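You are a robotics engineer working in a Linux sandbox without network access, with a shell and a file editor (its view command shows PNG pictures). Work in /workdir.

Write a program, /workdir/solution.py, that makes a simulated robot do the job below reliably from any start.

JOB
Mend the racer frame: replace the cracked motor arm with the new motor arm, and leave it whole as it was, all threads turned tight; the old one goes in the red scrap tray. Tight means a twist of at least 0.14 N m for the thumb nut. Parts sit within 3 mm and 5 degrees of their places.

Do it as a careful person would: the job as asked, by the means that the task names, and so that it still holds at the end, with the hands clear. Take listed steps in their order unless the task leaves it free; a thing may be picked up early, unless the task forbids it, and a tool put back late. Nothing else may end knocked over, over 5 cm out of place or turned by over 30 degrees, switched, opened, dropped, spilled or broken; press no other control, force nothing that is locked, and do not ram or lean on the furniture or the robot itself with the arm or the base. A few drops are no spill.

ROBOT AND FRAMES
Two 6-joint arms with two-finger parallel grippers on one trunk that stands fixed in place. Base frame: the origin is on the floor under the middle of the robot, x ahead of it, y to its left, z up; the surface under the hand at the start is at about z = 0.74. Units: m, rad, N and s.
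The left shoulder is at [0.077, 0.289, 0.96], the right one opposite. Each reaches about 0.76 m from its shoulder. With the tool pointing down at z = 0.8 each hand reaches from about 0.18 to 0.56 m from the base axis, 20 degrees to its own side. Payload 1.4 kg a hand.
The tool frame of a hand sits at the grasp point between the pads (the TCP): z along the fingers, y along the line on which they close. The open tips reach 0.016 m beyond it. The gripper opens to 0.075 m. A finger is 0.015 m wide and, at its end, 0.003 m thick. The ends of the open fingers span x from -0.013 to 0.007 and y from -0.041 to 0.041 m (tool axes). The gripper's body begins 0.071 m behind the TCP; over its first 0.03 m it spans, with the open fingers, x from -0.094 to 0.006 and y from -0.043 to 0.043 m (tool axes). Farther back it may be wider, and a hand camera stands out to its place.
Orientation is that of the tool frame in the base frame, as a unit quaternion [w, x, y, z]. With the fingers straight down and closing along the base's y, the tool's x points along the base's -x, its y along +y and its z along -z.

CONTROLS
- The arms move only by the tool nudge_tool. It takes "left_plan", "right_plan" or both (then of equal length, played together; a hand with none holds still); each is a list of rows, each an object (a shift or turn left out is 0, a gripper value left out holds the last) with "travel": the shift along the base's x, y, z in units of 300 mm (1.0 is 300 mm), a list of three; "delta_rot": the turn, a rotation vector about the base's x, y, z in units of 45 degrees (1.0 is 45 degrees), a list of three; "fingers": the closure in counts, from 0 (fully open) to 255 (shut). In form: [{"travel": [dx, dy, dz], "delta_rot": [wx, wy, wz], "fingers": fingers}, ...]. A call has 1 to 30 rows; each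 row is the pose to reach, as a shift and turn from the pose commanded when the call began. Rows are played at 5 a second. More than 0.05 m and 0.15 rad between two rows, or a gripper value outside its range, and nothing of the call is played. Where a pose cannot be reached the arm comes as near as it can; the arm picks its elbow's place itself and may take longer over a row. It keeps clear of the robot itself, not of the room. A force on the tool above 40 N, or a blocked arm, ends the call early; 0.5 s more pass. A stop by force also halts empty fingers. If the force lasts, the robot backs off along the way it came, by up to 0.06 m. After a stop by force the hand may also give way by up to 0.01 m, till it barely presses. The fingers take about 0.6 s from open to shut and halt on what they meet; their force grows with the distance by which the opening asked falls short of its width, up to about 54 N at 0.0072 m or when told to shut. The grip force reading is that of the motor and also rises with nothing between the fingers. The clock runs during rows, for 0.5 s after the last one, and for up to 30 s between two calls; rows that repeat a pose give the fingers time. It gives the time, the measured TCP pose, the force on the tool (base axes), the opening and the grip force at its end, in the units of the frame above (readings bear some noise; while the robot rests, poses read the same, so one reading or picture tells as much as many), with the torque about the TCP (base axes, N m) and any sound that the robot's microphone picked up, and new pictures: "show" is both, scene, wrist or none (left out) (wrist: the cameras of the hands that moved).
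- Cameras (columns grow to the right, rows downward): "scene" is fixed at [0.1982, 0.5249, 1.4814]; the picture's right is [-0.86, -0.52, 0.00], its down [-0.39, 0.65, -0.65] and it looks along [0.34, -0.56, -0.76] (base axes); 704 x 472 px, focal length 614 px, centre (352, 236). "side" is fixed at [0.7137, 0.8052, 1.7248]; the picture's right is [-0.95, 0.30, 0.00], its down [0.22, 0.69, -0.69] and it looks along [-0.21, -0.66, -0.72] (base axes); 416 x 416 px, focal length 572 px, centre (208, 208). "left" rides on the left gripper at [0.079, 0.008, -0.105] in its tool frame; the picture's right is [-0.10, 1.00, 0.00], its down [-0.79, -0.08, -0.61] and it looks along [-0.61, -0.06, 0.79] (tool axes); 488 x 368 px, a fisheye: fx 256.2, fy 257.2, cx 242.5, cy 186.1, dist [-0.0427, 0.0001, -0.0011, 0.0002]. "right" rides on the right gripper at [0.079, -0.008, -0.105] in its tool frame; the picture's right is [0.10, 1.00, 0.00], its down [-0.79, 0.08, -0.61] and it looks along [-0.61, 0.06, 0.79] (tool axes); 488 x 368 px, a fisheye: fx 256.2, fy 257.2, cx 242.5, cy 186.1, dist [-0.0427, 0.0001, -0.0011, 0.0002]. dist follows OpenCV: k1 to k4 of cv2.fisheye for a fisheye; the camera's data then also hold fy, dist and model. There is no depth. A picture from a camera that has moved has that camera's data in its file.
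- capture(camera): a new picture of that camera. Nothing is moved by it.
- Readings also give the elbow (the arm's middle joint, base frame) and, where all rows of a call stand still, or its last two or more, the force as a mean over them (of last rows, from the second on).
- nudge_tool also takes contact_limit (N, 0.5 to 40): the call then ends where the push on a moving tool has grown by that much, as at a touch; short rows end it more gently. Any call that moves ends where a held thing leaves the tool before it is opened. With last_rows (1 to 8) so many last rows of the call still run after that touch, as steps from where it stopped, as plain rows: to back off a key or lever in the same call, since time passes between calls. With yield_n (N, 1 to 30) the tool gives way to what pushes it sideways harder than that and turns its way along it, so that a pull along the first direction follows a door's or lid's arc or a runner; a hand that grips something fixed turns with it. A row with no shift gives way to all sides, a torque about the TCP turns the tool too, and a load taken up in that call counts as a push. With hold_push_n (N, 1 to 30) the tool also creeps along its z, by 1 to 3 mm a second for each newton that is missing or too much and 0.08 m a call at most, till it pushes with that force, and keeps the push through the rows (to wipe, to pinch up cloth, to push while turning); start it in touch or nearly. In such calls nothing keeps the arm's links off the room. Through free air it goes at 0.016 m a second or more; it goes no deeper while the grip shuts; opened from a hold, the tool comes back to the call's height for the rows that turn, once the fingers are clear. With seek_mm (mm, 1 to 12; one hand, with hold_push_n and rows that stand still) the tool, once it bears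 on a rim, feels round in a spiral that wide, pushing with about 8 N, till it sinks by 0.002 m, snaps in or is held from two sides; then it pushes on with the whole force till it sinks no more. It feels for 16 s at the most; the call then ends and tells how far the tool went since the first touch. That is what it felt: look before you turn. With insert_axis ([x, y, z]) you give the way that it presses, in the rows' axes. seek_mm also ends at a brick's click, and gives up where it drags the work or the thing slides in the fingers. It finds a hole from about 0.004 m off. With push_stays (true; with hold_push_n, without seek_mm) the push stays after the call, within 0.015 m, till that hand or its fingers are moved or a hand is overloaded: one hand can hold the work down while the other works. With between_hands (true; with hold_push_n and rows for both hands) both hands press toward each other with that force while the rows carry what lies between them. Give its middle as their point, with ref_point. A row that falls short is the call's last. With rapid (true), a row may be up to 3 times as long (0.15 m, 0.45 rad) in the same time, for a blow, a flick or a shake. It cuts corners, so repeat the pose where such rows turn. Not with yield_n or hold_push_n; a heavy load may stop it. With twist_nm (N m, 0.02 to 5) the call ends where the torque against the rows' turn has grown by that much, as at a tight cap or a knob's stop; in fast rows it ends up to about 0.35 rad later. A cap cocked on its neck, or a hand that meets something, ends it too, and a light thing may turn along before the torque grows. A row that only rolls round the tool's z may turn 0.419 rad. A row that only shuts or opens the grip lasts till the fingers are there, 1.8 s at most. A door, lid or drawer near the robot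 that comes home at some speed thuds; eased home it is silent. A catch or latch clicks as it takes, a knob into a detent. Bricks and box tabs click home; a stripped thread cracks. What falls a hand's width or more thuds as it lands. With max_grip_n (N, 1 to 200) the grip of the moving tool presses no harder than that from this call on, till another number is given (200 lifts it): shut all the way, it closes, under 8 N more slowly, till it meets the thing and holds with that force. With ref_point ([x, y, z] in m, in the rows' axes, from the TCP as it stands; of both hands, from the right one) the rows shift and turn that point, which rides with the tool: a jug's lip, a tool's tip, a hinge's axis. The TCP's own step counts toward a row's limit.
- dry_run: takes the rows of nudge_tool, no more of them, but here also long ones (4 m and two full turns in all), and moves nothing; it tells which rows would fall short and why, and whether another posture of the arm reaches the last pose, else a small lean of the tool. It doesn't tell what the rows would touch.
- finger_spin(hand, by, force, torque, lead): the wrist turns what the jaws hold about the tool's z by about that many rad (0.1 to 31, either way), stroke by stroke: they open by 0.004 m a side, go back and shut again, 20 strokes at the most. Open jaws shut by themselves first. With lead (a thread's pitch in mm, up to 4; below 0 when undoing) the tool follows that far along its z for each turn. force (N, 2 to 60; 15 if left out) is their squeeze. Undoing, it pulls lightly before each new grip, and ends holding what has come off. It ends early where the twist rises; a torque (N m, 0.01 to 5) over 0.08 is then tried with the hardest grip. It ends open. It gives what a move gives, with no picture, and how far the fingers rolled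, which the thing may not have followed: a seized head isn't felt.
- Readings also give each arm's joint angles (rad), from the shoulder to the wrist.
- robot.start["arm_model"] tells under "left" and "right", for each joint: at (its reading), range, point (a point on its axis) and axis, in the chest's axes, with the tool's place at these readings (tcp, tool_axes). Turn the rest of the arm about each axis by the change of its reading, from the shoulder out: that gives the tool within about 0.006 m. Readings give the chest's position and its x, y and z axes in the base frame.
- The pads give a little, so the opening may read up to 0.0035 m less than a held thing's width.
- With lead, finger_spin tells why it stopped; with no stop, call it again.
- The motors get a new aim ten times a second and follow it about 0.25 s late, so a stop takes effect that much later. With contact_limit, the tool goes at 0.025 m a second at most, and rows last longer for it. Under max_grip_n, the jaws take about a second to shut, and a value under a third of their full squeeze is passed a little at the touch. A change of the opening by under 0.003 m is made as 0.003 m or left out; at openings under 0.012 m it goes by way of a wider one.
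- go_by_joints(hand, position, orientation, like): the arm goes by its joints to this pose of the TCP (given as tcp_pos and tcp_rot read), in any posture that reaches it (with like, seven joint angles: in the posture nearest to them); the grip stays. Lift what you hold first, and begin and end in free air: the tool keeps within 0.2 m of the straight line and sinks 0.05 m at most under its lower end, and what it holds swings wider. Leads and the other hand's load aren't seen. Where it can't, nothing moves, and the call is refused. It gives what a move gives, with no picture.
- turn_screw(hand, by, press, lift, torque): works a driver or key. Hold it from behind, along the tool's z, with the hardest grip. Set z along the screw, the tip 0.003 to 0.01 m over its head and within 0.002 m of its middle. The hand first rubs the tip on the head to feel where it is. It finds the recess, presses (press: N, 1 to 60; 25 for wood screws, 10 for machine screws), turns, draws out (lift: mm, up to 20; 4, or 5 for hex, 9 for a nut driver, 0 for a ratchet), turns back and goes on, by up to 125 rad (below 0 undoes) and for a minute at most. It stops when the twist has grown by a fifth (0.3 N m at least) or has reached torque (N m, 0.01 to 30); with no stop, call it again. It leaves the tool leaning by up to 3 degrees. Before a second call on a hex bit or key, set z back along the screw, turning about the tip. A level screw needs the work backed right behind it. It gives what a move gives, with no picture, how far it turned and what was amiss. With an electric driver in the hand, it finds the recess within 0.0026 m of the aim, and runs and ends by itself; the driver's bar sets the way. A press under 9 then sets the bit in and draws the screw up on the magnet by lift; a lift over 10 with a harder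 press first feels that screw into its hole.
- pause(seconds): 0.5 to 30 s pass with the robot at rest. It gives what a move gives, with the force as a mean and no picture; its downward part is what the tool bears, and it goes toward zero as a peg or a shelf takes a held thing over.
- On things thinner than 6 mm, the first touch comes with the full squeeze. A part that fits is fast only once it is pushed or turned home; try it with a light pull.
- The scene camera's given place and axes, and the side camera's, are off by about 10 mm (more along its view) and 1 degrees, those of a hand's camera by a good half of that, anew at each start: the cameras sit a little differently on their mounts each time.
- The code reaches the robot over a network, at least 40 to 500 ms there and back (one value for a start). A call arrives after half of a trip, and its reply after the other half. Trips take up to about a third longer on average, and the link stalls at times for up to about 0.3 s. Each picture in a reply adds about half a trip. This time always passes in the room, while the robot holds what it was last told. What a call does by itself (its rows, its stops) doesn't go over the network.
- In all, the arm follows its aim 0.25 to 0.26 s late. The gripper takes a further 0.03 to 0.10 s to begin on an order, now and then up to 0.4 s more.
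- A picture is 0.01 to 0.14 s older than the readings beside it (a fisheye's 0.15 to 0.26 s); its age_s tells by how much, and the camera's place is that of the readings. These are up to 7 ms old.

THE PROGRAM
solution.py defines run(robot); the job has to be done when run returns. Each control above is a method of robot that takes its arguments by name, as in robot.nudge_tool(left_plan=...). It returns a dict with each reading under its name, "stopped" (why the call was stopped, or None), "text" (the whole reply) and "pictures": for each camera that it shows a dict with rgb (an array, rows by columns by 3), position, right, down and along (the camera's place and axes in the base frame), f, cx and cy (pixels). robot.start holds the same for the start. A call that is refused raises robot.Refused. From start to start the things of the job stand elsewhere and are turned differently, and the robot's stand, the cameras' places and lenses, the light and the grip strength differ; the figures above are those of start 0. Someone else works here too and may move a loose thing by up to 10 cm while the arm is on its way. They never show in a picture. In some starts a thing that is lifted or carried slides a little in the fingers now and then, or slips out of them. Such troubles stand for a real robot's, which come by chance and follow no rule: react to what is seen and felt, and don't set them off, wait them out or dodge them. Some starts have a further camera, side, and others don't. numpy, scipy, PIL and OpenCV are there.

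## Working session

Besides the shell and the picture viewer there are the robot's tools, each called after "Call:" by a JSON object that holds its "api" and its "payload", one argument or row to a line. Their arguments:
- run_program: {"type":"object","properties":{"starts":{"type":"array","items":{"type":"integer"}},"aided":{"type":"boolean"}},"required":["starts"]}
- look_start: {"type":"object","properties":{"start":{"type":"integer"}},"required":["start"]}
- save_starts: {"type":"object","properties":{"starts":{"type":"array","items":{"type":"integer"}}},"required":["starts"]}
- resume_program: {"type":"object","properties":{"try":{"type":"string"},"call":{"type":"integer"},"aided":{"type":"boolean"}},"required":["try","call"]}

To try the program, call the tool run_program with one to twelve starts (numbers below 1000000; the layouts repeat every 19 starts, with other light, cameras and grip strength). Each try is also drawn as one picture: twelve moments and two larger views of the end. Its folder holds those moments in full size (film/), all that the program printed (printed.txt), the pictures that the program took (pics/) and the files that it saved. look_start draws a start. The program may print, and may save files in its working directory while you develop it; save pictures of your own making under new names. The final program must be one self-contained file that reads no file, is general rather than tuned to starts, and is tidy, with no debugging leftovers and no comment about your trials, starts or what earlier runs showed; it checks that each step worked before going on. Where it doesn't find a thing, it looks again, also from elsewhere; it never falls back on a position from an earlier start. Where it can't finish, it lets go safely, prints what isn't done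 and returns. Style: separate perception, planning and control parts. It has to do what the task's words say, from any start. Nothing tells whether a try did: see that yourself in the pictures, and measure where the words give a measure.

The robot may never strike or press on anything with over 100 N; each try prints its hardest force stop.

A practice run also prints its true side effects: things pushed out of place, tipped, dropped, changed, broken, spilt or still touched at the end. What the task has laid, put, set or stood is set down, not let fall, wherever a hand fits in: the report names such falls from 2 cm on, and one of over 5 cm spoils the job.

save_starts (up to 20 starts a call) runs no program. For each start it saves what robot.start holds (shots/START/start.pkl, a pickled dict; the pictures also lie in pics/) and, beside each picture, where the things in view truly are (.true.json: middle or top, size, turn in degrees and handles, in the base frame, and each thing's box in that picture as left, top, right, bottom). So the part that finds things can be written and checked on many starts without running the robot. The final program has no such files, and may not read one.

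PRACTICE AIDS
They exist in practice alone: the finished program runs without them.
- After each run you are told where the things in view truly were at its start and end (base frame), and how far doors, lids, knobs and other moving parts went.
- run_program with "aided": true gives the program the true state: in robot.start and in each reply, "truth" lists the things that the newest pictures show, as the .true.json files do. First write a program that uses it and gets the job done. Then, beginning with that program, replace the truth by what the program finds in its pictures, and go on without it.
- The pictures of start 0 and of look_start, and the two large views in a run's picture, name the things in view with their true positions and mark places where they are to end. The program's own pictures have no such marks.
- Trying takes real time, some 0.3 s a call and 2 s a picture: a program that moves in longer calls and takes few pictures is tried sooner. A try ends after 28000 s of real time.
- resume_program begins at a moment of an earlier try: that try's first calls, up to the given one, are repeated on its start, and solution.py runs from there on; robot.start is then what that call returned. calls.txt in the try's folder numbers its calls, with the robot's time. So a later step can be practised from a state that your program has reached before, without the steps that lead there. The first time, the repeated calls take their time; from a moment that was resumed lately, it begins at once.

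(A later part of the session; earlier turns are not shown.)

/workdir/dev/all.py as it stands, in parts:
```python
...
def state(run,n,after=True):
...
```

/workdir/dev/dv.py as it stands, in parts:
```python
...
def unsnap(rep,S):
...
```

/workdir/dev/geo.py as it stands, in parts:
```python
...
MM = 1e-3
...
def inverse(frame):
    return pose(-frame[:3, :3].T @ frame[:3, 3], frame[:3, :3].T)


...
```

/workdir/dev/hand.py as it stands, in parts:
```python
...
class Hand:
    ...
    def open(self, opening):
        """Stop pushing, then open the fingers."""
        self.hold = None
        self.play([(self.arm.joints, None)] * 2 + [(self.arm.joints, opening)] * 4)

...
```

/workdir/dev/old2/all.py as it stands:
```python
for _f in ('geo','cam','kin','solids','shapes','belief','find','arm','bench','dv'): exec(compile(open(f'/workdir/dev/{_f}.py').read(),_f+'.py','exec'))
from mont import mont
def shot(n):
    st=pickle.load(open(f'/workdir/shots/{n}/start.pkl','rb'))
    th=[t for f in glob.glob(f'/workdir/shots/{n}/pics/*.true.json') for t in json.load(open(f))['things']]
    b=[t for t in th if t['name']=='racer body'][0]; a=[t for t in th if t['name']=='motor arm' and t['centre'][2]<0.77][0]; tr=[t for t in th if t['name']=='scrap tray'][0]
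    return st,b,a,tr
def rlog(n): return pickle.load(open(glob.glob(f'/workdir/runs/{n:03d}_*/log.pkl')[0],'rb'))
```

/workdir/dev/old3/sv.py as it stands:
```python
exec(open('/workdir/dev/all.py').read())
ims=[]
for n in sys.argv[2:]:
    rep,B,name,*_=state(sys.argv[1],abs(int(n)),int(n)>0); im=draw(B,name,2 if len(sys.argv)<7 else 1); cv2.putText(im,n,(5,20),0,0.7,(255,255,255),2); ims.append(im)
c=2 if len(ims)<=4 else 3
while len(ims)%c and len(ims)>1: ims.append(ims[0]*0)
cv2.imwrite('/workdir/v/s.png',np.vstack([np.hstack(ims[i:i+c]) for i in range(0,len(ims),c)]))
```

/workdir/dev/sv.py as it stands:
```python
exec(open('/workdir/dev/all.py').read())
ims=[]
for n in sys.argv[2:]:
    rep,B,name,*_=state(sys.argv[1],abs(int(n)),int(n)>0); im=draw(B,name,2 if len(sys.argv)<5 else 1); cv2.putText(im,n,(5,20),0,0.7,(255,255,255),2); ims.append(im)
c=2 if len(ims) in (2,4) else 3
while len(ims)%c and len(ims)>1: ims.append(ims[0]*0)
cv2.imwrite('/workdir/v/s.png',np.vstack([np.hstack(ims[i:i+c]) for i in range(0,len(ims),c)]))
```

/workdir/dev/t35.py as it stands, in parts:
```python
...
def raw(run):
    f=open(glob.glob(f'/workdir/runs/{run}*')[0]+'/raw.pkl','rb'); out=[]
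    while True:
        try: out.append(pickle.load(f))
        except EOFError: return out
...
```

```bash
cd /workdir/runs/015_start3; grep -n "STEP\|SETBACK\|offer ->" dbg.txt | cut -c1-100 | tr '\n' ';' | cut -c1-3000; echo; cut -c1-250 dbg.txt | sed 's/ racer \([0-9/]*\) ([^)]*)/ R\1/' | awk '/STEP 7/{p=1} p' | sed -n 1,62p
```

```text
1:[0] ==== STEP 0 finding the racer and its cracked arm;10:[0] ==== STEP 1 taking a thumb nut off;75:[44] ==== STEP 2 taking a thumb nut off;161:[108] ==== STEP 3 taking the clamp plate off;193:[129] ==== STEP 4 putting the cracked arm in the scrap tray;220:[146] ==== STEP 5 fitting the new arm;243:    offer -> [0.2 1.3];246:[166] ==== STEP 6 putting the clamp plate back;274:    offer -> [0.5 1. ];277:[190] ==== STEP 7 screwing a thumb nut on;310:    offer -> [ 1.6 -1. ];322:    offer -> [ 1.6 -1.1];341:    offer -> [ 1.7 -1. ];364:    offer -> [ 1.9 -1. ];386:    offer -> [ 1.7 -1.1];400:    offer -> [ 1.2 -0.5];401:[294] SETBACK the thumb nut does not take to its thread;402:[294] ==== STEP 7 screwing a thumb nut on;418:    offer -> [ 2.  -1.1];435:    offer -> [ 2. -1.];448:    offer -> [ 0.8 -0.4];503:[379] ==== STEP 8 screwing a thumb nut on;532:    offer -> [ 1.5 -0.7];553:    offer -> [ 1.9 -1. ];578:    offer -> [ 1.7 -0.9];590:    offer -> [ 1.9 -0.9];605:    offer -> [1.4 0.2];618:    offer -> [ 1.9 -0.9];619:[475] SETBACK the thumb nut does not take to its thread;620:[475] ==== STEP 8 screwing a thumb nut on;645:    offer -> [ 2.1 -1. ];666:    offer -> [ 2.3 -1.2];683:    offer -> [ 2.3 -1.3];696:    offer -> [ 1.2 -0.3];707:    offer -> [ 0.4 -0.2];729:    offer -> [ 2.1 -1. ];730:[570] SETBACK the thumb nut does not take to its thread;731:[570] ==== STEP 8 screwing a thumb nut on;746:    offer -> [ 1.6 -0.7];762:    offer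 -> [ 0.4 -0.1];781:    offer -> [ 2.2 -0.1];794:    offer -> [ 1.7 -0.2];817:    offer -> [ 2.4 -1.5];839:    offer -> [ 1.3 -0.5];840:[664] SETBACK the thumb nut does not take to its thread;

[190] ==== STEP 7 screwing a thumb nut on
[190] -- rest
    sweep [ 10. -90.  90.]
[190] -- start_on_thread
    hold ('left', 100, 10)
[190] -- rest
[190] -- close_in
[191] ok  tip [422.3 315.1  81.5   9.4] w39.0 F[-0.3 -0.4 -0.1] R720/862 n0 70/86 | thumb true [419 304   8] y-133 t0 err [7.5 7.9 0. ]
[192] ok  tip [424.1 315.9  24.3   9.8] w39.0 F[-0.7  0.   0.2] R381/504 n0 81/82 | thumb true [419 304   8] y-133 t0 err [7.4 8.7 0. ]
[193] ok  tip [424.8 313.9  25.2   9.7] w39.0 F[0.4 0.2 0.2] R396/501 n0 77/80 | thumb true [419 304   8] y-133 t0 err [7.4 8.8 0. ]
[194] ok  tip [424.5 313.7   5.9   9.6] w39.0 F[-0.2  1.   2.9] R361/461 n0 73/77 | thumb true [419 304   8] y-133 t0 err [7.4 9.1 0. ]
[195] ok  tip [424.6 313.7   5.7   9.6] w39.0 F[-2.9  0.6  2.7] R373/465 n0 76/77 | thumb true [419 304   8] y-133 t0 err [7.3 9.1 0. ]
[196] ok  tip [424.7 313.7   5.5   9.5] w39.0 F[-2.2  0.2  5. ] R372/459 n0 73/77 | thumb true [419 304   8] y-133 t0 err [7.3 9.1 0. ]
[197] ok  tip [424.8 313.6   5.4   9.8] w39.0 F[-1.4  0.3  5. ] R383/457 n0 74/77 | thumb true [419 304   8] y-133 t0 err [7.1 8.9 0. ]
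[198] ok  tip [424.9 313.7   5.2   9.8] w39.0 F[-2.1  0.5  4.3] R384/455 n0 76/77 | thumb true [419 304   8] y-133 t0 err [7.  8.9 0. ]
[199] ok  tip [425.  313.6   5.1   9.8] w39.0 F[-0.6 -0.8  3.9] R379/451 n0 76/77 | thumb true [419 304   8] y-133 t0 err [7.  8.8 0. ]
[200] ok  tip [425.1 313.5   4.8   9.8] w39.0 F[-2.3 -0.1  3.8] R381/449 n0 76/77 | thumb true [419 304   8] y-133 t0 err [6.9 8.7 0. ]
[201] -- take_hold
[201] ok  tip [426.2 314.1   4.6   9.8] w20.8 F[-1.2 -0.2  4.1] n0 50/50 n0 50/50 R382/452 held [-63.1 158.1   0.2 -89.3   0.6] | thumb true [419 305   8] y-133 t0 err [7.  8.9 0.2]
[202] ok  tip [423.8 313.6  15.8   9.7] w20.8 F[-0.1  0.1 -0.9] n0 49/50 n0 48/49 R428/494 held [-65.7 157.6  11.5 -89.3   1.3] | thumb true [417 305  20] y-132 t0 err [ 6.5  8.4 -0.5]
[202] -- offer
[203] ok  tip [438.4 151.7  82.4  84.8] w20.8 F[-1.1  0.9 -1. ] n0 50/50 n0 49/49 R723/912 held [-48.5  -3.3  77.9 -14.5   0.8] | thumb true [431 145  87] y-57 t1 err [ 7.4  6.4 -1.1]
[204] ok  tip [431.  154.3  50.6  84.7] w20.8 F[ 0.8 -0.6 -0.4] n0 48/48 n0 48/48 R655/755 held [-56.4  -0.1  46.2 -14.5   0.8] | thumb true [424 148  56] y-57 t1 err [ 7.1  6.  -1.8]
[205] ok  tip [436.3 152.4  45.   85.1] w20.8 F[-0.9 -0.2  0.5] n0 50/50 n0 49/49 R620/716 held [-51.2  -1.5  40.7 -14.4   0.2] | thumb true [428 146  50] y-57 t1 err [ 8.4  6.1 -1.3]
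[206] ok  tip [436.  152.6  44.7  85.2] w20.8 F[ 2.  -0.3 -0.4] n0 50/50 n0 50/50 R625/711 held [-51.7  -0.9  40.3 -14.3   0.1] | thumb true [428 147  50] y-57 t1 err [ 8.1  5.4 -1.7]
[207] ok  tip [435.5 152.8  44.4  85.2] w20.8 F[ 1.4 -0.3 -0.6] n0 49/50 n0 48/50 R630/712 held [-52.3  -0.6  40.1 -14.3   0.1] | thumb true [427 147  50] y-57 t1 err [ 8.6  5.5 -1.9]
[208] ok  tip [436.4 152.4  43.4  85.4] w20.8 F[-1.7  1.5  1. ] n0 50/50 n0 50/50 R605/697 held [-51.4  -0.8  39.2 -14.2   0.2] | thumb true [428 147  49] y-57 t1 err [ 8.5  5.1 -1.8]
[209] ok  tip [436.6 152.6  43.   85.4] w20.8 F[-0.6  0.1  0. ] n0 48/49 n0 50/50 R605/697 held [-51.3  -0.7  38.8 -14.2   0.4] | thumb true [428 147  49] y-57 t1 err [ 8.6  5.2 -2.2]
[210] ok  tip [437.5 153.9  42.1  85.8] w20.8 F[-2.   0.5  2.5] n0 49/49 n0 49/49 R601/702 held [-50.5   0.6  38.  -13.8   0.4] | thumb true [429 148  48] y-56 t1 err [ 8.5  5.5 -2. ]
[211] ok  tip [437.5 153.8  42.1  85.7] w20.8 F[-1.8  0.5  4. ] n0 49/49 n0 49/49 R596/704 held [-50.5   0.6  38.  -13.9   0.4] | thumb true [429 148  48] y-56 t1 err [ 8.6  5.4 -2. ]
[212] ok  tip [437.5 153.8  42.1  85.6] w20.8 F[-1.3  1.   4.9] n0 49/49 n0 49/49 R594/705 held [-50.4   0.5  38.  -13.9   0.4] | thumb true [429 148  48] y-56 t1 err [ 8.6  5.3 -2. ]
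[213] ok  tip [437.6 153.6  42.   85.7] w20.8 F[0.  0.  5.1] n0 50/50 n0 50/50 R594/703 held [-50.4   0.4  38.  -13.9   0.5] | thumb true [429 148  48] y-56 t1 err [ 8.6  5.1 -2. ]
[214] ok  tip [437.6 153.5  42.   85.4] w20.8 F[-1.2  0.6  5.5] n0 49/50 n0 49/50 R590/709 held [-50.4   0.3  38.  -14.1   0.3] | thumb true [429 148  48] y-57 t1 err [ 8.7  5.  -2. ]
    offer -> [ 1.6 -1. ]
[214] -- offer
[215] ok  tip [435.2 154.3  50.   85.2] w20.8 F[-0.2  0.2  0.3] n0 50/50 n0 50/50 R674/784 held [-52.9   1.   46.1 -14.2   0.6] | thumb true [427 149  55] y-57 t1 err [ 8.3  4.6 -0.9]
[216] ok  tip [437.5 153.4  47.3  85.4] w20.8 F[-0.7  1.  -0.1] n0 50/50 n0 50/50 R638/762 held [-50.5   0.1  43.5 -14.2   0.3] | thumb true [429 148  53] y-57 t1 err [ 8.6  4.7 -1.5]
[217] ok  tip [437.5 153.4  47.3  85.4] w20.8 F[-0.5  0.4  0.9] n0 50/50 n0 50/50 R638/759 held [-50.6  -0.   43.5 -14.2   0.3] | thumb true [429 148  53] y-57 t1 err [ 8.5  4.6 -1.5]
[218] ok  tip [435.9 153.9  46.2  85.3] w20.8 F[0.3 0.  0.2] n0 50/50 n0 50/50 R642/753 held [-52.3   0.5  42.4 -14.2   0.1] | thumb true [427 149  52] y-57 t1 err [ 8.9  4.1 -1.6]
[219] ok  tip [436.3 153.7  43.9  85.7] w20.8 F[-0.5  0.2  0.3] n0 49/50 n0 48/50 R617/728 held [-51.8   0.3  40.2 -13.8   0.1] | thumb true [428 148  49] y-56 t1 err [ 8.4  4.9 -0.8]
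[220] ok  tip [436.2 154.3  41.6  85.4] w20.5 F[-0.6  0.7  0.7] n0 50/50 n0 49/49 R531/698 held [-52.    1.2  37.9 -14.3   0.1] | thumb true [428 149  47] y-56 t1 err [ 8.2  4.5 -1.1]
[221] ok  tip [436.2 154.2  41.6  85.4] w20.5 F[-0.3  2.6  2.7] n0 50/50 n0 50/50 R536/706 held [-52.    1.4  37.9 -14.4   0. ] | thumb true [428 149  47] y-56 t1 err [ 8.2  4.4 -1.1]
[222] ok  tip [436.2 154.1  41.4  85.4] w20.5 F[-1.1  1.3  4.1] n0 49/49 n0 49/49 R545/707 held [-52.    1.6  37.8 -14.5   0. ] | thumb true [428 149  47] y-56 t1 err [ 8.3  4.3 -1.2]
[223] ok  tip [436.3 154.1  41.5  85.6] w20.5 F[-1.6  3.3  5.8] n0 49/49 n0 49/49 R561/712 held [-52.    1.6  37.9 -14.5   0.1] | thumb true [428 149  47] y-56 t1 err [ 8.3  4.2 -1.1]
[224] ok  tip [436.3 153.9  41.5  86. ] w20.5 F[-2.1  3.1  6. ] n0 49/49 n0 49/49 R528/709 held [-52.    1.6  37.9 -14.2   0.3] | thumb true [428 149  47] y-55 t1 err [ 8.3  4.1 -1.1]
    offer -> [ 1.6 -1.1]
[224] -- offer
[225] ok  tip [436.1 153.6  44.3  86. ] w20.5 F[ 1.   0.6 -3.6] n0 47/50 n0 48/50 R501/775 held [-52.3   1.   40.6 -14.1   0.6] | thumb true [428 149  50] y-55 t1 err [ 8.2  3.7 -1.4]
[226] ok  tip [434.3 153.2  44.2  85.8] w20.5 F[ 1.6 -0.6  0.2] n0 47/50 n0 47/50 R617/723 held [-54.1   0.7  40.6 -14.3   0.3] | thumb true [426 148  50] y-55 t1 err [ 8.3  4.3 -1.4]
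[227] ok  tip [434.4 153.2  44.3  86. ] w20.5 F[ 0.  -0.5 -0.3] n0 47/49 n0 47/49 R614/719 held [-53.9   0.7  40.7 -14.1   0.3] | thumb true [426 148  50] y-55 t1 err [ 8.5  4.3 -1.3]
[228] ok  tip [434.9 153.   44.7  86.1] w20.5 F[-0.2 -1.1 -0.5] n0 48/50 n0 49/50 R631/728 held [-53.4   0.6  41.1 -14.1   0.3] | thumb true [426 148  50] y-55 t1 err [ 9.   4.1 -0.9]
[229] ok  tip [437.3 152.1  46.1  86.2] w20.5 F[-0.9 -0.2 -0.8] n0 50/50 n0 50/50 R694/804 held [-51.   -0.2  42.5 -14.1   0.2] | thumb true [429 147  52] y-55 t1 err [ 8.3  4.3 -1.5]
[230] ok  tip [437.7 152.   46.3  86.2] w20.5 F[ 1.  -0.4 -1. ] n0 50/50 n0 50/50 R695/802 held [-50.5  -0.4  42.7 -14.1   0.2] | thumb true [429 147  52] y-55 t1 err [ 8.8  4.1 -1.3]
[231] ok  tip [434.6 153.2  44.5  86.1] w20.5 F[ 1.9 -1.2  0.1] n0 49/50 n0 49/50 R614/719 held [-53.7   0.9  40.9 -14.1   0.3] | thumb true [426 148  50] y-55 t1 err [ 8.6  4.3 -1.1]
[232] ok  tip [434.6 153.2  44.5  86.1] w20.5 F[ 0.8 -0.8 -0.2] n0 49/50 n0 49/50 R617/720 held [-53.7   0.9  40.9 -14.2   0.3] | thumb true [426 148  50] y-55 t1 err [ 8.6  4.3 -1.1]
[233] ok  tip [434.7 152.9  44.6  86.2] w20.5 F[ 1.2 -0.9 -1.2] n0 48/50 n0 48/50 R618/723 held [-53.6   0.8  41.  -14.1   0.3] | thumb true [426 148  50] y-55 t1 err [ 8.7  4.1 -1. ]
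[234] ok  tip [436.2 152.6  45.4  86.3] w20.5 F[-1.   1.4 -0.5] n0 49/49 n0 49/49 R633/745 held [-52.1   0.3  41.8 -14.    0.1] | thumb true [428 147  51] y-55 t1 err [ 8.3  4.8 -1.2]
[235] ok  tip [437.4 152.5  45.4  86.3] w20.5 F[0.9 0.1 0.3] n0 48/50 n0 48/50 R687/795 held [-50.9   0.2  41.8 -14.    0.2] | thumb true [429 147  51] y-55 t1 err [ 8.4  4.7 -1.2]
[236] ok  tip [436.2 152.4  43.6  86.3] w20.5 F[0.5 0.4 0.4] n0 49/50 n0 50/50 R671/777 held [-52.1   0.1  40.  -14.    0.2] | thumb true [428 147  49] y-55 t1 err [ 8.3  4.6 -1. ]
[237] ok  tip [436.2 153.9  41.6  86.2] w20.5 F[-0.6  0.   1.2] n0 49/49 n0 49/49 R542/706 held [-52.1   1.6  38.  -14.1   0.2] | thumb true [428 149  47] y-54 t1 err [ 8.2  4.  -1. ]
[238] ok  tip [436.3 153.9  41.6  86.2] w20.5 F[-2.6  0.7  2.7] n0 49/49 n0 49/49 R559/704 held [-52.1   1.6  38.  -14.1   0.2] | thumb true [428 149  47] y-54 t1 err [ 8.3  4.  -1. ]
[239] ok  tip [436.3 153.8  41.6  86.3] w20.5 F[-2.3  2.8  4.1] n0 49/49 n0 49/49 R565/693 held [-52.    1.6  38.  -14.1   0.2] | thumb true [428 149  47] y-54 t1 err [ 8.4  3.9 -1. ]
```

```bash
cd /workdir/runs/015_start7; cut -c1-250 dbg.txt | awk '/STEP 2/{p=1} p' | grep -v "turns\|  T \[" | sed 's/ racer \([0-9/]*\) (crk [0-9/]* / R\1 (/; s/thumb true//' | sed -n '1,12p;22,34p'; echo ...; tail -22 dbg.txt | cut -c1-260
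```

```text
[55] ==== STEP 2 taking a thumb nut off
[55] -- rest
    sweep [ 35. -75.  25.]
[55] -- close_in
[56] ok  tip [596.2  55.1  76.3 -77.3] w39.6 F[-1.4  0.5  0.4] R665/830 (n1 73/75 plate 123/166) h -0.03 |  [582  50  41] y-90 t0 err [11.5 -2.9 -0. ]
[57] ok  tip [596.7  45.9  62.1 -75.3] w39.6 F[ 0.4 -0.1  0.1] R603/801 (n1 63/75 plate 111/164) h -0.02 |  [582  50  41] y-90 t0 err [11.6 -3.  -0. ]
[58] ok  tip [594.5  45.6  58.  -74.9] w39.6 F[ 0.4  0.  -0.1] R623/811 (n1 67/77 plate 116/169) h 0.01 |  [582  50  41] y-90 t0 err [11.6 -3.2  0. ]
[59] ok  tip [595.   43.5  40.3 -75.1] w39.6 F[1.6 0.5 0.7] R541/716 (n1 65/73 plate 128/156) h 0.02 |  [582  50  41] y-90 t0 err [11.7 -3.1  0. ]
[61] ok  tip [600.8  41.6  50.3 -75.9] w33.1 F[ 2.6 -1.3  0.2] R555/717 (n1 51/66 plate 121/145) h 0.68 |  [582  49  41] y7 t0 err [11.5 -1.4  0.7]
[62] ok  tip [590.9  46.3  37.3 -75. ] w33.1 F[-1.5 -0.1  0.5] R496/675 (n1 55/66 plate 120/161) h 0.63 |  [582  49  41] y7 t0 err [11.7 -0.6  0.6]
[63] ok  tip [591.4  46.3  37.2 -74.8] w33.1 F[ 3.1 -0.3  0.6] R497/685 (n1 65/75 plate 120/162) h 0.63 |  [582  49  41] y7 t0 err [11.8 -0.4  0.6]
[64] ok  tip [594.2  46.   41.4 -74.7] w33.1 F[ 0.9 -0.1  1. ] R557/724 (n1 57/74 plate 133/159) h 0.63 |  [582  49  41] y7 t0 err [12.  -0.4  0.6]
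[77] ok  tip [592.8  47.4  37.4 -74.8] w32.6 F[ 2.  -1.2  1.3] R526/685 (n1 60/70 plate 130/160) h 1.61 |  [583  50  42] y-65 t0 err [10.8 -0.1  0.6]
[78] ok  tip [592.7  47.5  37.4 -74.7] w32.9 F[ 0.8 -0.6  0.3] R522/688 (n1 64/76 plate 129/158) h 1.60 |  [583  50  42] y-65 t0 err [10.8 -0.   0.6]
[79] ok  tip [593.2  47.5  41.1 -74.8] w32.6 F[ 1.1 -0.1 -0.6] R551/702 (n1 70/79 plate 130/155) h 1.59 |  [583  50  42] y-65 t0 err [11.  -0.   0.6]
[81] BAD tip [589.1  49.7  35.6 -73.7] w32.6 F[0.8 0.  0.6] !racer 38/666 (crk 5/98 n1 13/61 plate 9/158) h 1.86 |  [583  50  42] y32 t0 err [11.  -0.   0.9]
    register left False
[81] SETBACK the thumb nut was not where it was expected
[81] ==== STEP 2 taking a thumb nut off
[81] -- rest
    sweep [ 35. -70.  20.]
[81] -- close_in
[82] ok  tip [594.8  48.9  76.5 -70. ] w39.6 F[-4.1  1.1 -1.4] R672/803 (n1 67/82 plate 127/152) h 1.93 |  [582  50  42] y32 t0 err [11.6 -0.6  0.9]
[83] ok  tip [597.5  45.7  69.9 -70. ] w39.6 F[-0.1  0.6  0.7] R681/812 (n1 71/86 plate 130/166) h 1.86 |  [582  50  42] y32 t0 err [11.5 -0.6  0.9]
[84] ok  tip [595.4  46.6  63.7 -70. ] w39.6 F[ 0.  -0.3  0.4] R691/833 (n1 77/90 plate 128/167) h 1.83 |  [582  50  42] y32 t0 err [11.4 -0.6  0.8]
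...
[145] racer lift -1.1 [([0.53, 0.05, 0.763], 0)]
[145] ok  tip [595.7  48.3  47.6  19.8] w20.4 F[ 0.9  0.1 -2. ] n1 41/45 n1 42/47 racer 381/590 (crk 0/8 plate 25/131) held [52.  -0.5 39.  -0.7  1.6] | thumb true [581  50  47] y-56 t0 err [13.  -2.1  0. ]
[146] racer lift -0.7 [([0.53, 0.05, 0.763], 0)]
[146] ok  tip [595.7  48.2  47.5  20.1] w20.4 F[-1.1  1.7 -2.5] n1 40/45 n1 45/48 racer 383/590 (crk 0/8 plate 20/131) held [52.2 -0.3 38.9 -0.6  1.5] | thumb true [581  50  47] y-56 t0 err [13.1 -2.2 -0.1]
[147] racer lift 0.5 [([0.53, 0.05, 0.765], 0)]
[147] ok  tip [595.4  47.6  49.1  20.6] w20.4 F[-2.9  2.  -2.2] n1 45/45 n1 45/45 racer 341/602 (crk 0/8 plate 3/129) held [51.7 -0.9 40.4  0.2  1.5] | thumb true [581  50  49] y-55 t0 err [13.  -2.8 -0.6]
[148] racer lift inf [([0.53, 0.05, 0.77], 0)]
[150] ok  tip [598.4  47.9  50.2 -70.5] w33.4 F[ 2.1 -0.7 -0.1] racer 553/730 (crk 77/90 n1 61/76 plate 112/160) h 6.00 | thumb true [582  50  46] y-56 t0 err [12.2 -0.7  1. ]
[151] ok  tip [593.5  48.6  42.1 -70. ] w33.4 F[ 0.5 -0.8  0.5] racer 549/738 (crk 79/92 n1 76/84 plate 125/182) h 5.98 | thumb true [582  50  46] y-56 t0 err [12.2 -0.5  1. ]
[152] ok  tip [593.1  47.8  43.  -69.9] w33.4 F[-0.5 -1.2 -0.1] racer 552/735 (crk 73/91 n1 72/84 plate 124/179) h 5.98 | thumb true [582  50  46] y-56 t0 err [12.2 -0.5  1. ]
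[153] ok  tip [595.7  47.3  46.9 -69.9] w33.4 F[0.1 0.7 0.1] racer 561/718 (crk 78/88 n1 73/86 plate 120/162) h 5.97 | thumb true [582  50  46] y-56 t0 err [12.2 -0.6  1. ]
      turns 6.40
[154] -- take_hold
[154] ok  tip [597.1  48.6  46.9  19.9] w20.4 F[ 1.  -0.5  1.8] n1 41/44 n1 41/44 racer 384/589 (crk 0/9 plate 69/129) held [52.6 -0.4 38.7 -0.3  1.1] | thumb true [583  50  46] y34 t1 err [11.9 -2.1  0.7]
[154] -- draw_out
[155] racer lift -0.8 [([0.53, 0.05, 0.763], 0)]
[155] ok  tip [596.8  48.7  46.7  20. ] w20.4 F[-3.4  1.5 -0.5] n1 41/44 n1 43/45 racer 417/591 (crk 0/8 plate 56/131) held [52.5  0.  38.5 -0.6  1.4] | thumb true [582  50  46] y35 t0 err [12.6 -2.   0.5]
[156] racer lift -0.4 [([0.53, 0.05, 0.763], 0)]
[156] ok  tip [596.7  48.5  47.2  20.2] w20.4 F[-1.9  2.1 -3. ] n1 41/44 n1 43/46 racer 385/596 (crk 0/9 plate 13/132) held [52.4  0.1 39.  -0.6  1.5] | thumb true [581  50  47] y35 t0 err [13.5 -2.1  0. ]
[157] racer lift 1.2 [([0.53, 0.05, 0.766], 1)]
[157] BAD tip [596.4  48.4  50.6  20.3] w20.4 F[-1.  1. -3.] n1 43/44 n1 42/43 !racer 282/614 (crk 0/8 plate 2/132) held [52.1 -0.  42.4 -0.4  1.7] | thumb true [581  50  50] y35 t1 err [13.3 -2.3  0.4]
    register left False
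```

```bash
cd /workdir/dev; cat t35.py | head -20; python3 t35.py 015_start7 58 82; grep -A1 "turns" ../runs/015_start7/dbg.txt | grep -o "turns.*\|h [0-9.-]* |.*t[0-9]" | paste - - | sed -n 14,40p | awk '{print $2,$4,$(NF-2),$(NF-1)}' | tr '\n' ';'; python3 sv.py 015_start7 79 -81 147 157
```

```text
exec(open('/workdir/dev/all.py').read())
def raw(run):
    f=open(glob.glob(f'/workdir/runs/{run}*')[0]+'/raw.pkl','rb'); out=[]
    while True:
        try: out.append(pickle.load(f))
        except EOFError: return out
if __name__=='__main__':
  prev={}
  for n,side,a,q,r in raw(sys.argv[1]):
    if int(sys.argv[2])<=n<=int(sys.argv[3]):
        I=lambda v:' '.join('%4d'%x for x in (v*1000).round())
        s='%3d %s q %s |lead %s'%(n,side[0],I(q),I(a-q))
        if side in prev: s+=' |da %s |dq %s'%(I(a-prev[side][0]),I(q-prev[side][1]))
        print(s,np.array(r[side+'_force']))
    prev[side]=a,q
 58 l q  349 1255  567  967 1076 -834 |lead    4    9   -7    2   -4    9 |da    5    4  -10   13    2    3 |dq    1   14  -14   12    0    2 [ 0.4  0.  -0.1]
 59 l q  352 1273  605  911 1079 -836 |lead    1    3    6   -7    0    3 |da    0   11   50  -65    7   -7 |dq    3   18   37  -56    3   -1 [1.6 0.5 0.7]
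 60 l q  529 1236  684  859 2054  829 |lead    6   15  -10    2  -10   15 |da  182  -26   63  -44  965 1677 |dq  176  -37   79  -52  975 1665 [-4.3  2.3  0.6]
 61 l q  351 1292  564  953 1084 -840 |lead   -4   -4   29  -27  -15   -3 |da -188   37  -80   66 -975 -1688 |dq -177   56 -120   94 -969 -1669 [ 2.6 -1.3  0.2]
 62 l q  345 1263  632  908 1066 -845 |lead   -2   13   13   -2   -5    1 |da   -4  -12   52  -20   -9   -1 |dq   -6  -28   68  -45  -19   -5 [-1.5 -0.1  0.5]
 63 l q  348 1267  623  910 1067 -840 |lead    0   16  -20   11    8    2 |da    5    7  -42   14   14    7 |dq    3    4   -9    1    1    5 [ 3.1 -0.3  0.6]
 64 l q  349 1279  583  932 1070 -838 |lead    2   10   -4   -2   12    3 |da    3    6  -24   10    7    2 |dq    1   12  -40   23    4    2 [ 0.9 -0.1  1. ]
 65 l q  526 1229  686  860 2043  821 |lead    8   20  -17    1   -2   21 |da  183  -40   90  -69  959 1678 |dq  177  -50  103  -72  972 1659 [-4.1  3.8  0.9]
 66 l q  349 1279  586  929 1077 -836 |lead   -4   12   -5    6  -11  -10 |da -188   41  -88   73 -975 -1688 |dq -177   50 -101   69 -965 -1657 [ 1.3 -0.3  0.4]
 67 l q  347 1270  618  918 1073 -843 |lead   -4   22   -9   16   -9   -5 |da   -2    1   27   -1   -2   -2 |dq   -2   -9   32  -10   -4   -7 [ 1.5 -0.9  3. ]
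 68 l q  345 1283  590  934 1069 -841 |lead   -2   12    1    5    7    5 |da   -1    3  -17    4   12   12 |dq   -3   14  -28   15   -4    2 [ 0.8 -0.3  1.9]
 69 l q  348 1287  571  937 1070 -839 |lead   -1  -14   23  -16   11   10 |da    5  -21    3  -17    5    6 |dq    4    4  -19    4    1    2 [ 3.9 -1.2 -2. ]
 70 l q  527 1228  695  853 2044  826 |lead    6   21  -26    3   -2   19 |da  186  -24   75  -65  961 1675 |dq  179  -59  124  -84  974 1666 [-1.1  1.6  0.3]
 71 l q  349 1297  555  955 1077 -834 |lead   -4   -4   20  -20   -9   -9 |da -188   44  -94   78 -975 -1688 |dq -178   68 -140  101 -967 -1660 [ 3.5 -0.4  0.3]
 72 l q  346 1253  653  888 1068 -838 |lead   -3   27  -26   28   -2   -7 |da   -2  -13   51  -18   -2   -1 |dq   -3  -44   98  -67   -9   -4 [ 1.8 -0.9  2.6]
 73 l q  348 1282  588  937 1070 -834 |lead   -4   14   -7    8    6    0 |da    1   16  -46   29   10   10 |dq    2   29  -65   49    2    3 [-3.3  0.9 -0.3]
 74 l q  349 1283  577  928 1073 -834 |lead    1  -11   19   -9    8   -1 |da    6  -24   16  -25    5    0 |dq    1    0  -10   -9    3    0 [ 4.6 -0.6 -1.2]
 75 l q  527 1231  693  853 2042  827 |lead    6   19  -19   -2    0   19 |da  184  -22   78  -69  961 1681 |dq  178  -52  116  -75  969 1661 [ 1.9 -0.4 -0.6]
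 76 l q  348 1287  574  935 1076 -838 |lead   -3    6    8   -6   -9   -4 |da -189   43  -92   78 -975 -1688 |dq -180   57 -120   82 -966 -1665 [ 3.3 -1.4  0.5]
 77 l q  346 1285  586  931 1073 -838 |lead   -2   -9   28   -6   -6    4 |da    0  -18   32   -5   -1    8 |dq   -1   -3   12   -5   -4    0 [ 2.  -1.2  1.3]
 78 l q  347 1279  599  922 1074 -836 |lead   -1  -14   23   -4    4    4 |da    1  -10    7   -7   11    2 |dq    0   -6   13   -8    1    2 [ 0.8 -0.6  0.3]
 79 l q  347 1271  600  923 1073 -834 |lead   -1  -10   -9    4    6    2 |da    0   -4  -30    9    2   -1 |dq    0   -8    1    1    0    2 [ 1.1 -0.1 -0.6]
 80 l q  524 1224  690  861 2039  827 |lead    6   23  -20   -1    3   20 |da  185  -14   79  -67  963 1679 |dq  178  -47   90  -62  966 1661 [-4.5  3.7  1. ]
 81 l q  346 1305  545  976 1077 -834 |lead   -4  -15   33  -38   -9   -7 |da -189   43  -93   78 -975 -1688 |dq -178   82 -145  115 -963 -1661 [0.8 0.  0.6]
 82 l q  353 1176  653  918 1110 -738 |lead    5   -6  -19    8    9    6 |da   16 -121   57  -12   52  110 |dq    7 -130  108  -58   34   96 [-4.1  1.1 -1.4]
0.68 thumb t0 turns;0.98 thumb t0 turns;1.24 thumb t0 turns;1.63 thumb t0 turns;1.86 thumb t0 turns;2.20 thumb t0 turns;2.40 thumb t0 turns;2.63 thumb t0 turns;3.03 thumb t0 turns;3.20 thumb t0 turns;3.40 thumb t0 turns;3.65 thumb t0 turns;3.85 thumb t0 turns;4.00 thumb t0 turns;4.42 thumb t0 turns;4.96 thumb t0 turns;5.20 thumb t0 turns;5.55 thumb t0 turns;5.65 thumb t0 turns;6.15 6.40 6.15 turns;
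```

View /workdir/v/s.png

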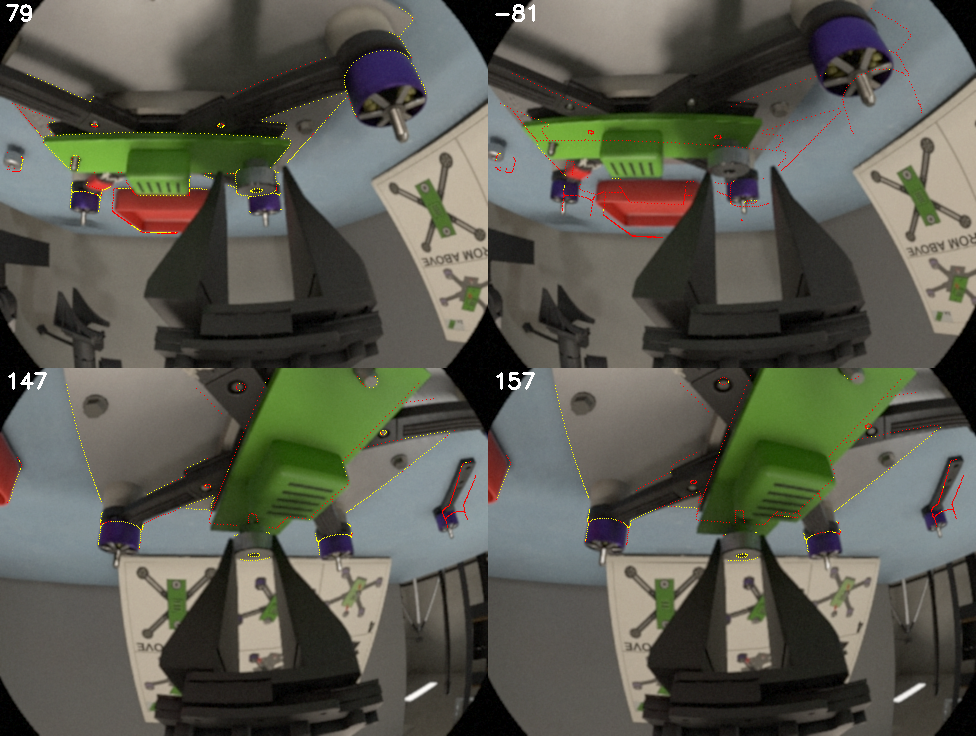

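```bash
cd /workdir/dev; cat > t45.py <<'E'
exec(open('/workdir/dev/t35.py').read().split("if __name__")[0])
rows=[]
for run in sys.argv[1:]:
    d=glob.glob(f'/workdir/runs/{run}*')[0]; R={n:(side,a,q,r) for n,side,a,q,r in raw(run)}
    for f in sorted(glob.glob(d+'/snaps/*.pkl')):
        n=int(f[-8:-4]); b,a,name,t,_,P,_=pickle.load(open(f,'rb'))
        if n-1 not in R or R[n-1][0]!=name or name!='left': continue
        rep,B,name,*_=state(run,n,False); p0=(inverse(B.jig.world)@B.arms[name].world)[:3,3]
        unsnap(rep,a); p1=(inverse(B.jig.world)@B.arms[name].world)[:3,3]
        if np.linalg.norm(p1[:2])>0.09 or p1[2]>0.07: continue
        q=R[n][2]; rows.append((q[2],R[n][1][2],np.abs(q-R[n-1][2]).max(),np.linalg.norm(p1-p0)/MM,np.abs(R[n][1]-q)[2]*1000,P['age_s']))
A=np.array(rows)
for big in (0,1):
  print('big' if big else 'small')
  for lo,hi in ((0,0.58),(0.58,0.6),(0.6,0.62),(0.62,0.65),(0.65,0.7),(0.7,0.8),(0.8,1),(1,2)):
    m=(A[:,1]>lo)&(A[:,1]<=hi)&((A[:,2]>0.5)==big)
    if m.any(): print('  aim elbow %.2f-%.2f n %3d innov med %.1f 90%% %.1f max %.1f | lead med %.0f max %.0f'%(lo,hi,m.sum(),np.median(A[m,3]),np.percentile(A[m,3],90),A[m,3].max(),np.median(A[m,4]),A[m,4].max()))
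E
python3 t45.py 015_start7 015_start23 015_start3; sed -n 58,64p ../runs/015_start7/calls.txt | cut -c1-160; sed -n 80,82p ../runs/015_start7/calls.txt | cut -c1-160;  python3 t35.py 015_start23 60 80
```

```text
small
  aim elbow 0.00-0.58 n   1 innov med 0.6 90% 0.6 max 0.6 | lead med 4 max 4
  aim elbow 0.58-0.60 n   5 innov med 1.3 90% 2.1 max 2.3 | lead med 9 max 23
  aim elbow 0.60-0.62 n   4 innov med 5.5 90% 9.9 max 10.2 | lead med 15 max 28
  aim elbow 0.62-0.65 n   4 innov med 6.8 90% 12.9 max 13.2 | lead med 20 max 26
  aim elbow 0.65-0.70 n   2 innov med 0.3 90% 0.5 max 0.6 | lead med 16 max 31
  aim elbow 0.70-0.80 n 136 innov med 0.8 90% 2.0 max 4.6 | lead med 8 max 28
  aim elbow 0.80-1.00 n 233 innov med 0.5 90% 1.5 max 8.7 | lead med 10 max 39
  aim elbow 1.00-2.00 n 266 innov med 0.5 90% 1.4 max 3.2 | lead med 5 max 28
big
  aim elbow 0.00-0.58 n   2 innov med 7.6 90% 13.6 max 15.1 | lead med 27 max 33
  aim elbow 0.58-0.60 n   3 innov med 10.2 90% 13.3 max 14.1 | lead med 8 max 29
  aim elbow 0.65-0.70 n   1 innov med 4.9 90% 4.9 max 4.9 | lead med 14 max 14
  aim elbow 0.70-0.80 n  36 innov med 0.8 90% 3.2 max 4.2 | lead med 11 max 33
  aim elbow 0.80-1.00 n  26 innov med 0.9 90% 2.9 max 6.8 | lead med 7 max 12
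  aim elbow 1.00-2.00 n  41 innov med 1.0 90% 2.1 max 4.2 | lead med 5 max 9
58 238.2 s nudge_tool
59 240.7 s nudge_tool
60 245.8 s nudge_tool
61 249.8 s nudge_tool
62 251.2 s nudge_tool
63 252.8 s nudge_tool
64 254.4 s nudge_tool
80 300.5 s nudge_tool
81 305.0 s nudge_tool
82 309.4 s nudge_tool
 60 l q  384 1157  796 1008 2139 1270 |lead    4    7   10   -8   -6    2 |da  241  -31   64  -60 1187 2499 |dq  230  -18   37  -38 1185 2484 [-2.9  2.3  1.1]
 61 l q  155 1180  749 1052  960 -1216 |lead   -6   17  -12   11  -12  -10 |da -240   32  -69   62 -1186 -2498 |dq -229   22  -47   44 -1180 -2486 [-3.3  0.3  0.3]
 62 l q  382 1142  824  987 2138 1268 |lead    6   21  -13   11   -4    6 |da  239  -34   74  -64 1186 2500 |dq  227  -38   75  -65 1178 2484 [-3.1  2.2  0.1]
 63 l q  153 1183  744 1058  954 -1216 |lead   -5   11   -1    2   -7   -8 |da -240   32  -68   61 -1186 -2498 |dq -229   41  -80   70 -1183 -2484 [-1.4  0.   0. ]
 64 l q  384 1150  803 1005 2139 1269 |lead    5   14    0    0   -2    6 |da  241  -29   60  -56 1189 2499 |dq  231  -32   59  -53 1184 2485 [ 1.5 -0.3  0. ]
 65 l q  155 1175  756 1047  962 -1211 |lead   -6   23  -23   20  -12  -12 |da -240   33  -70   63 -1186 -2498 |dq -229   24  -47   42 -1177 -2479 [-2.4 -0.1  1. ]
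 66 l q  383 1143  819  993 2140 1271 |lead    5   19  -11    9   -4    3 |da  239  -36   75  -65 1186 2497 |dq  228  -32   63  -54 1178 2482 [-3.2  1.5  1.3]
 67 l q  154 1181  740 1066  960 -1215 |lead   -6   13   -2    0  -10   -9 |da -240   33  -70   64 -1186 -2498 |dq -229   38  -79   73 -1180 -2486 [-2.9  1.2 -0.5]
 68 l q  382 1149  808 1000 2135 1267 |lead    6   12    2    2    0    8 |da  240  -34   72  -64 1185 2499 |dq  228  -32   69  -66 1175 2482 [-2.4  1.6 -0.3]
 69 l q  154 1186  729 1072  958 -1216 |lead   -6    7   11   -7  -10   -7 |da -240   33  -70   63 -1186 -2498 |dq -229   37  -79   72 -1177 -2483 [-3.7 -0.6  0.6]
 70 l q  382 1138  829  984 2135 1267 |lead    6   22  -19   18   -1   10 |da  240  -33   70  -63 1186 2500 |dq  229  -48  100  -87 1177 2483 [-3.5  1.5  0.4]
 71 l q  154 1185  730 1070  956 -1213 |lead   -6    7   11   -5   -8   -9 |da -240   32  -69   63 -1186 -2498 |dq -228   47  -99   86 -1179 -2480 [-2.7 -0.5 -0.3]
 72 l q  382 1144  816  993 2135 1269 |lead    6   16   -9   12   -2    8 |da  239  -32   66  -60 1186 2499 |dq  228  -41   86  -77 1180 2482 [-3.   1.7  0.9]
 73 l q  152 1175  752 1056  953 -1215 |lead   -4   17  -13   10   -6   -6 |da -240   32  -68   61 -1186 -2498 |dq -229   31  -65   63 -1182 -2483 [-2.7  0.1  0.4]
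 74 l q  383 1153  794 1014 2138 1272 |lead    5    8    9   -7   -2    5 |da  240  -31   64  -59 1189 2498 |dq  230  -22   42  -42 1185 2487 [-2.7  2.3  0.4]
 75 l q  153 1177  744 1058  960 -1213 |lead   -5   16   -9   11  -10   -8 |da -240   32  -68   61 -1186 -2498 |dq -229   25  -50   44 -1178 -2485 [-2.9  0.3  0. ]
 76 l q  385 1211  674 1124 2151 1363 |lead    6   21  -14    8   -1    5 |da  243   38  -75   63 1201 2589 |dq  232   33  -71   66 1191 2576 [-4.7  2.5 -0.1]
 77 l q  384 1222  630 1159 2150 1363 |lead    5  -17   18  -12    1    4 |da   -1  -26  -13   15    0   -1 |dq   -1   11  -44   35   -1    0 [ 2.8 -0.4  0.5]
 80 l q  598  182 2312  112 1902  569 |lead    4  -15    6  -10   -7  -10 |da  213 -1038 1671 -1044 -255 -808 |dq  214 -1040 1683 -1046 -247 -794 [ 1.6 -0.6 -0.1]
```

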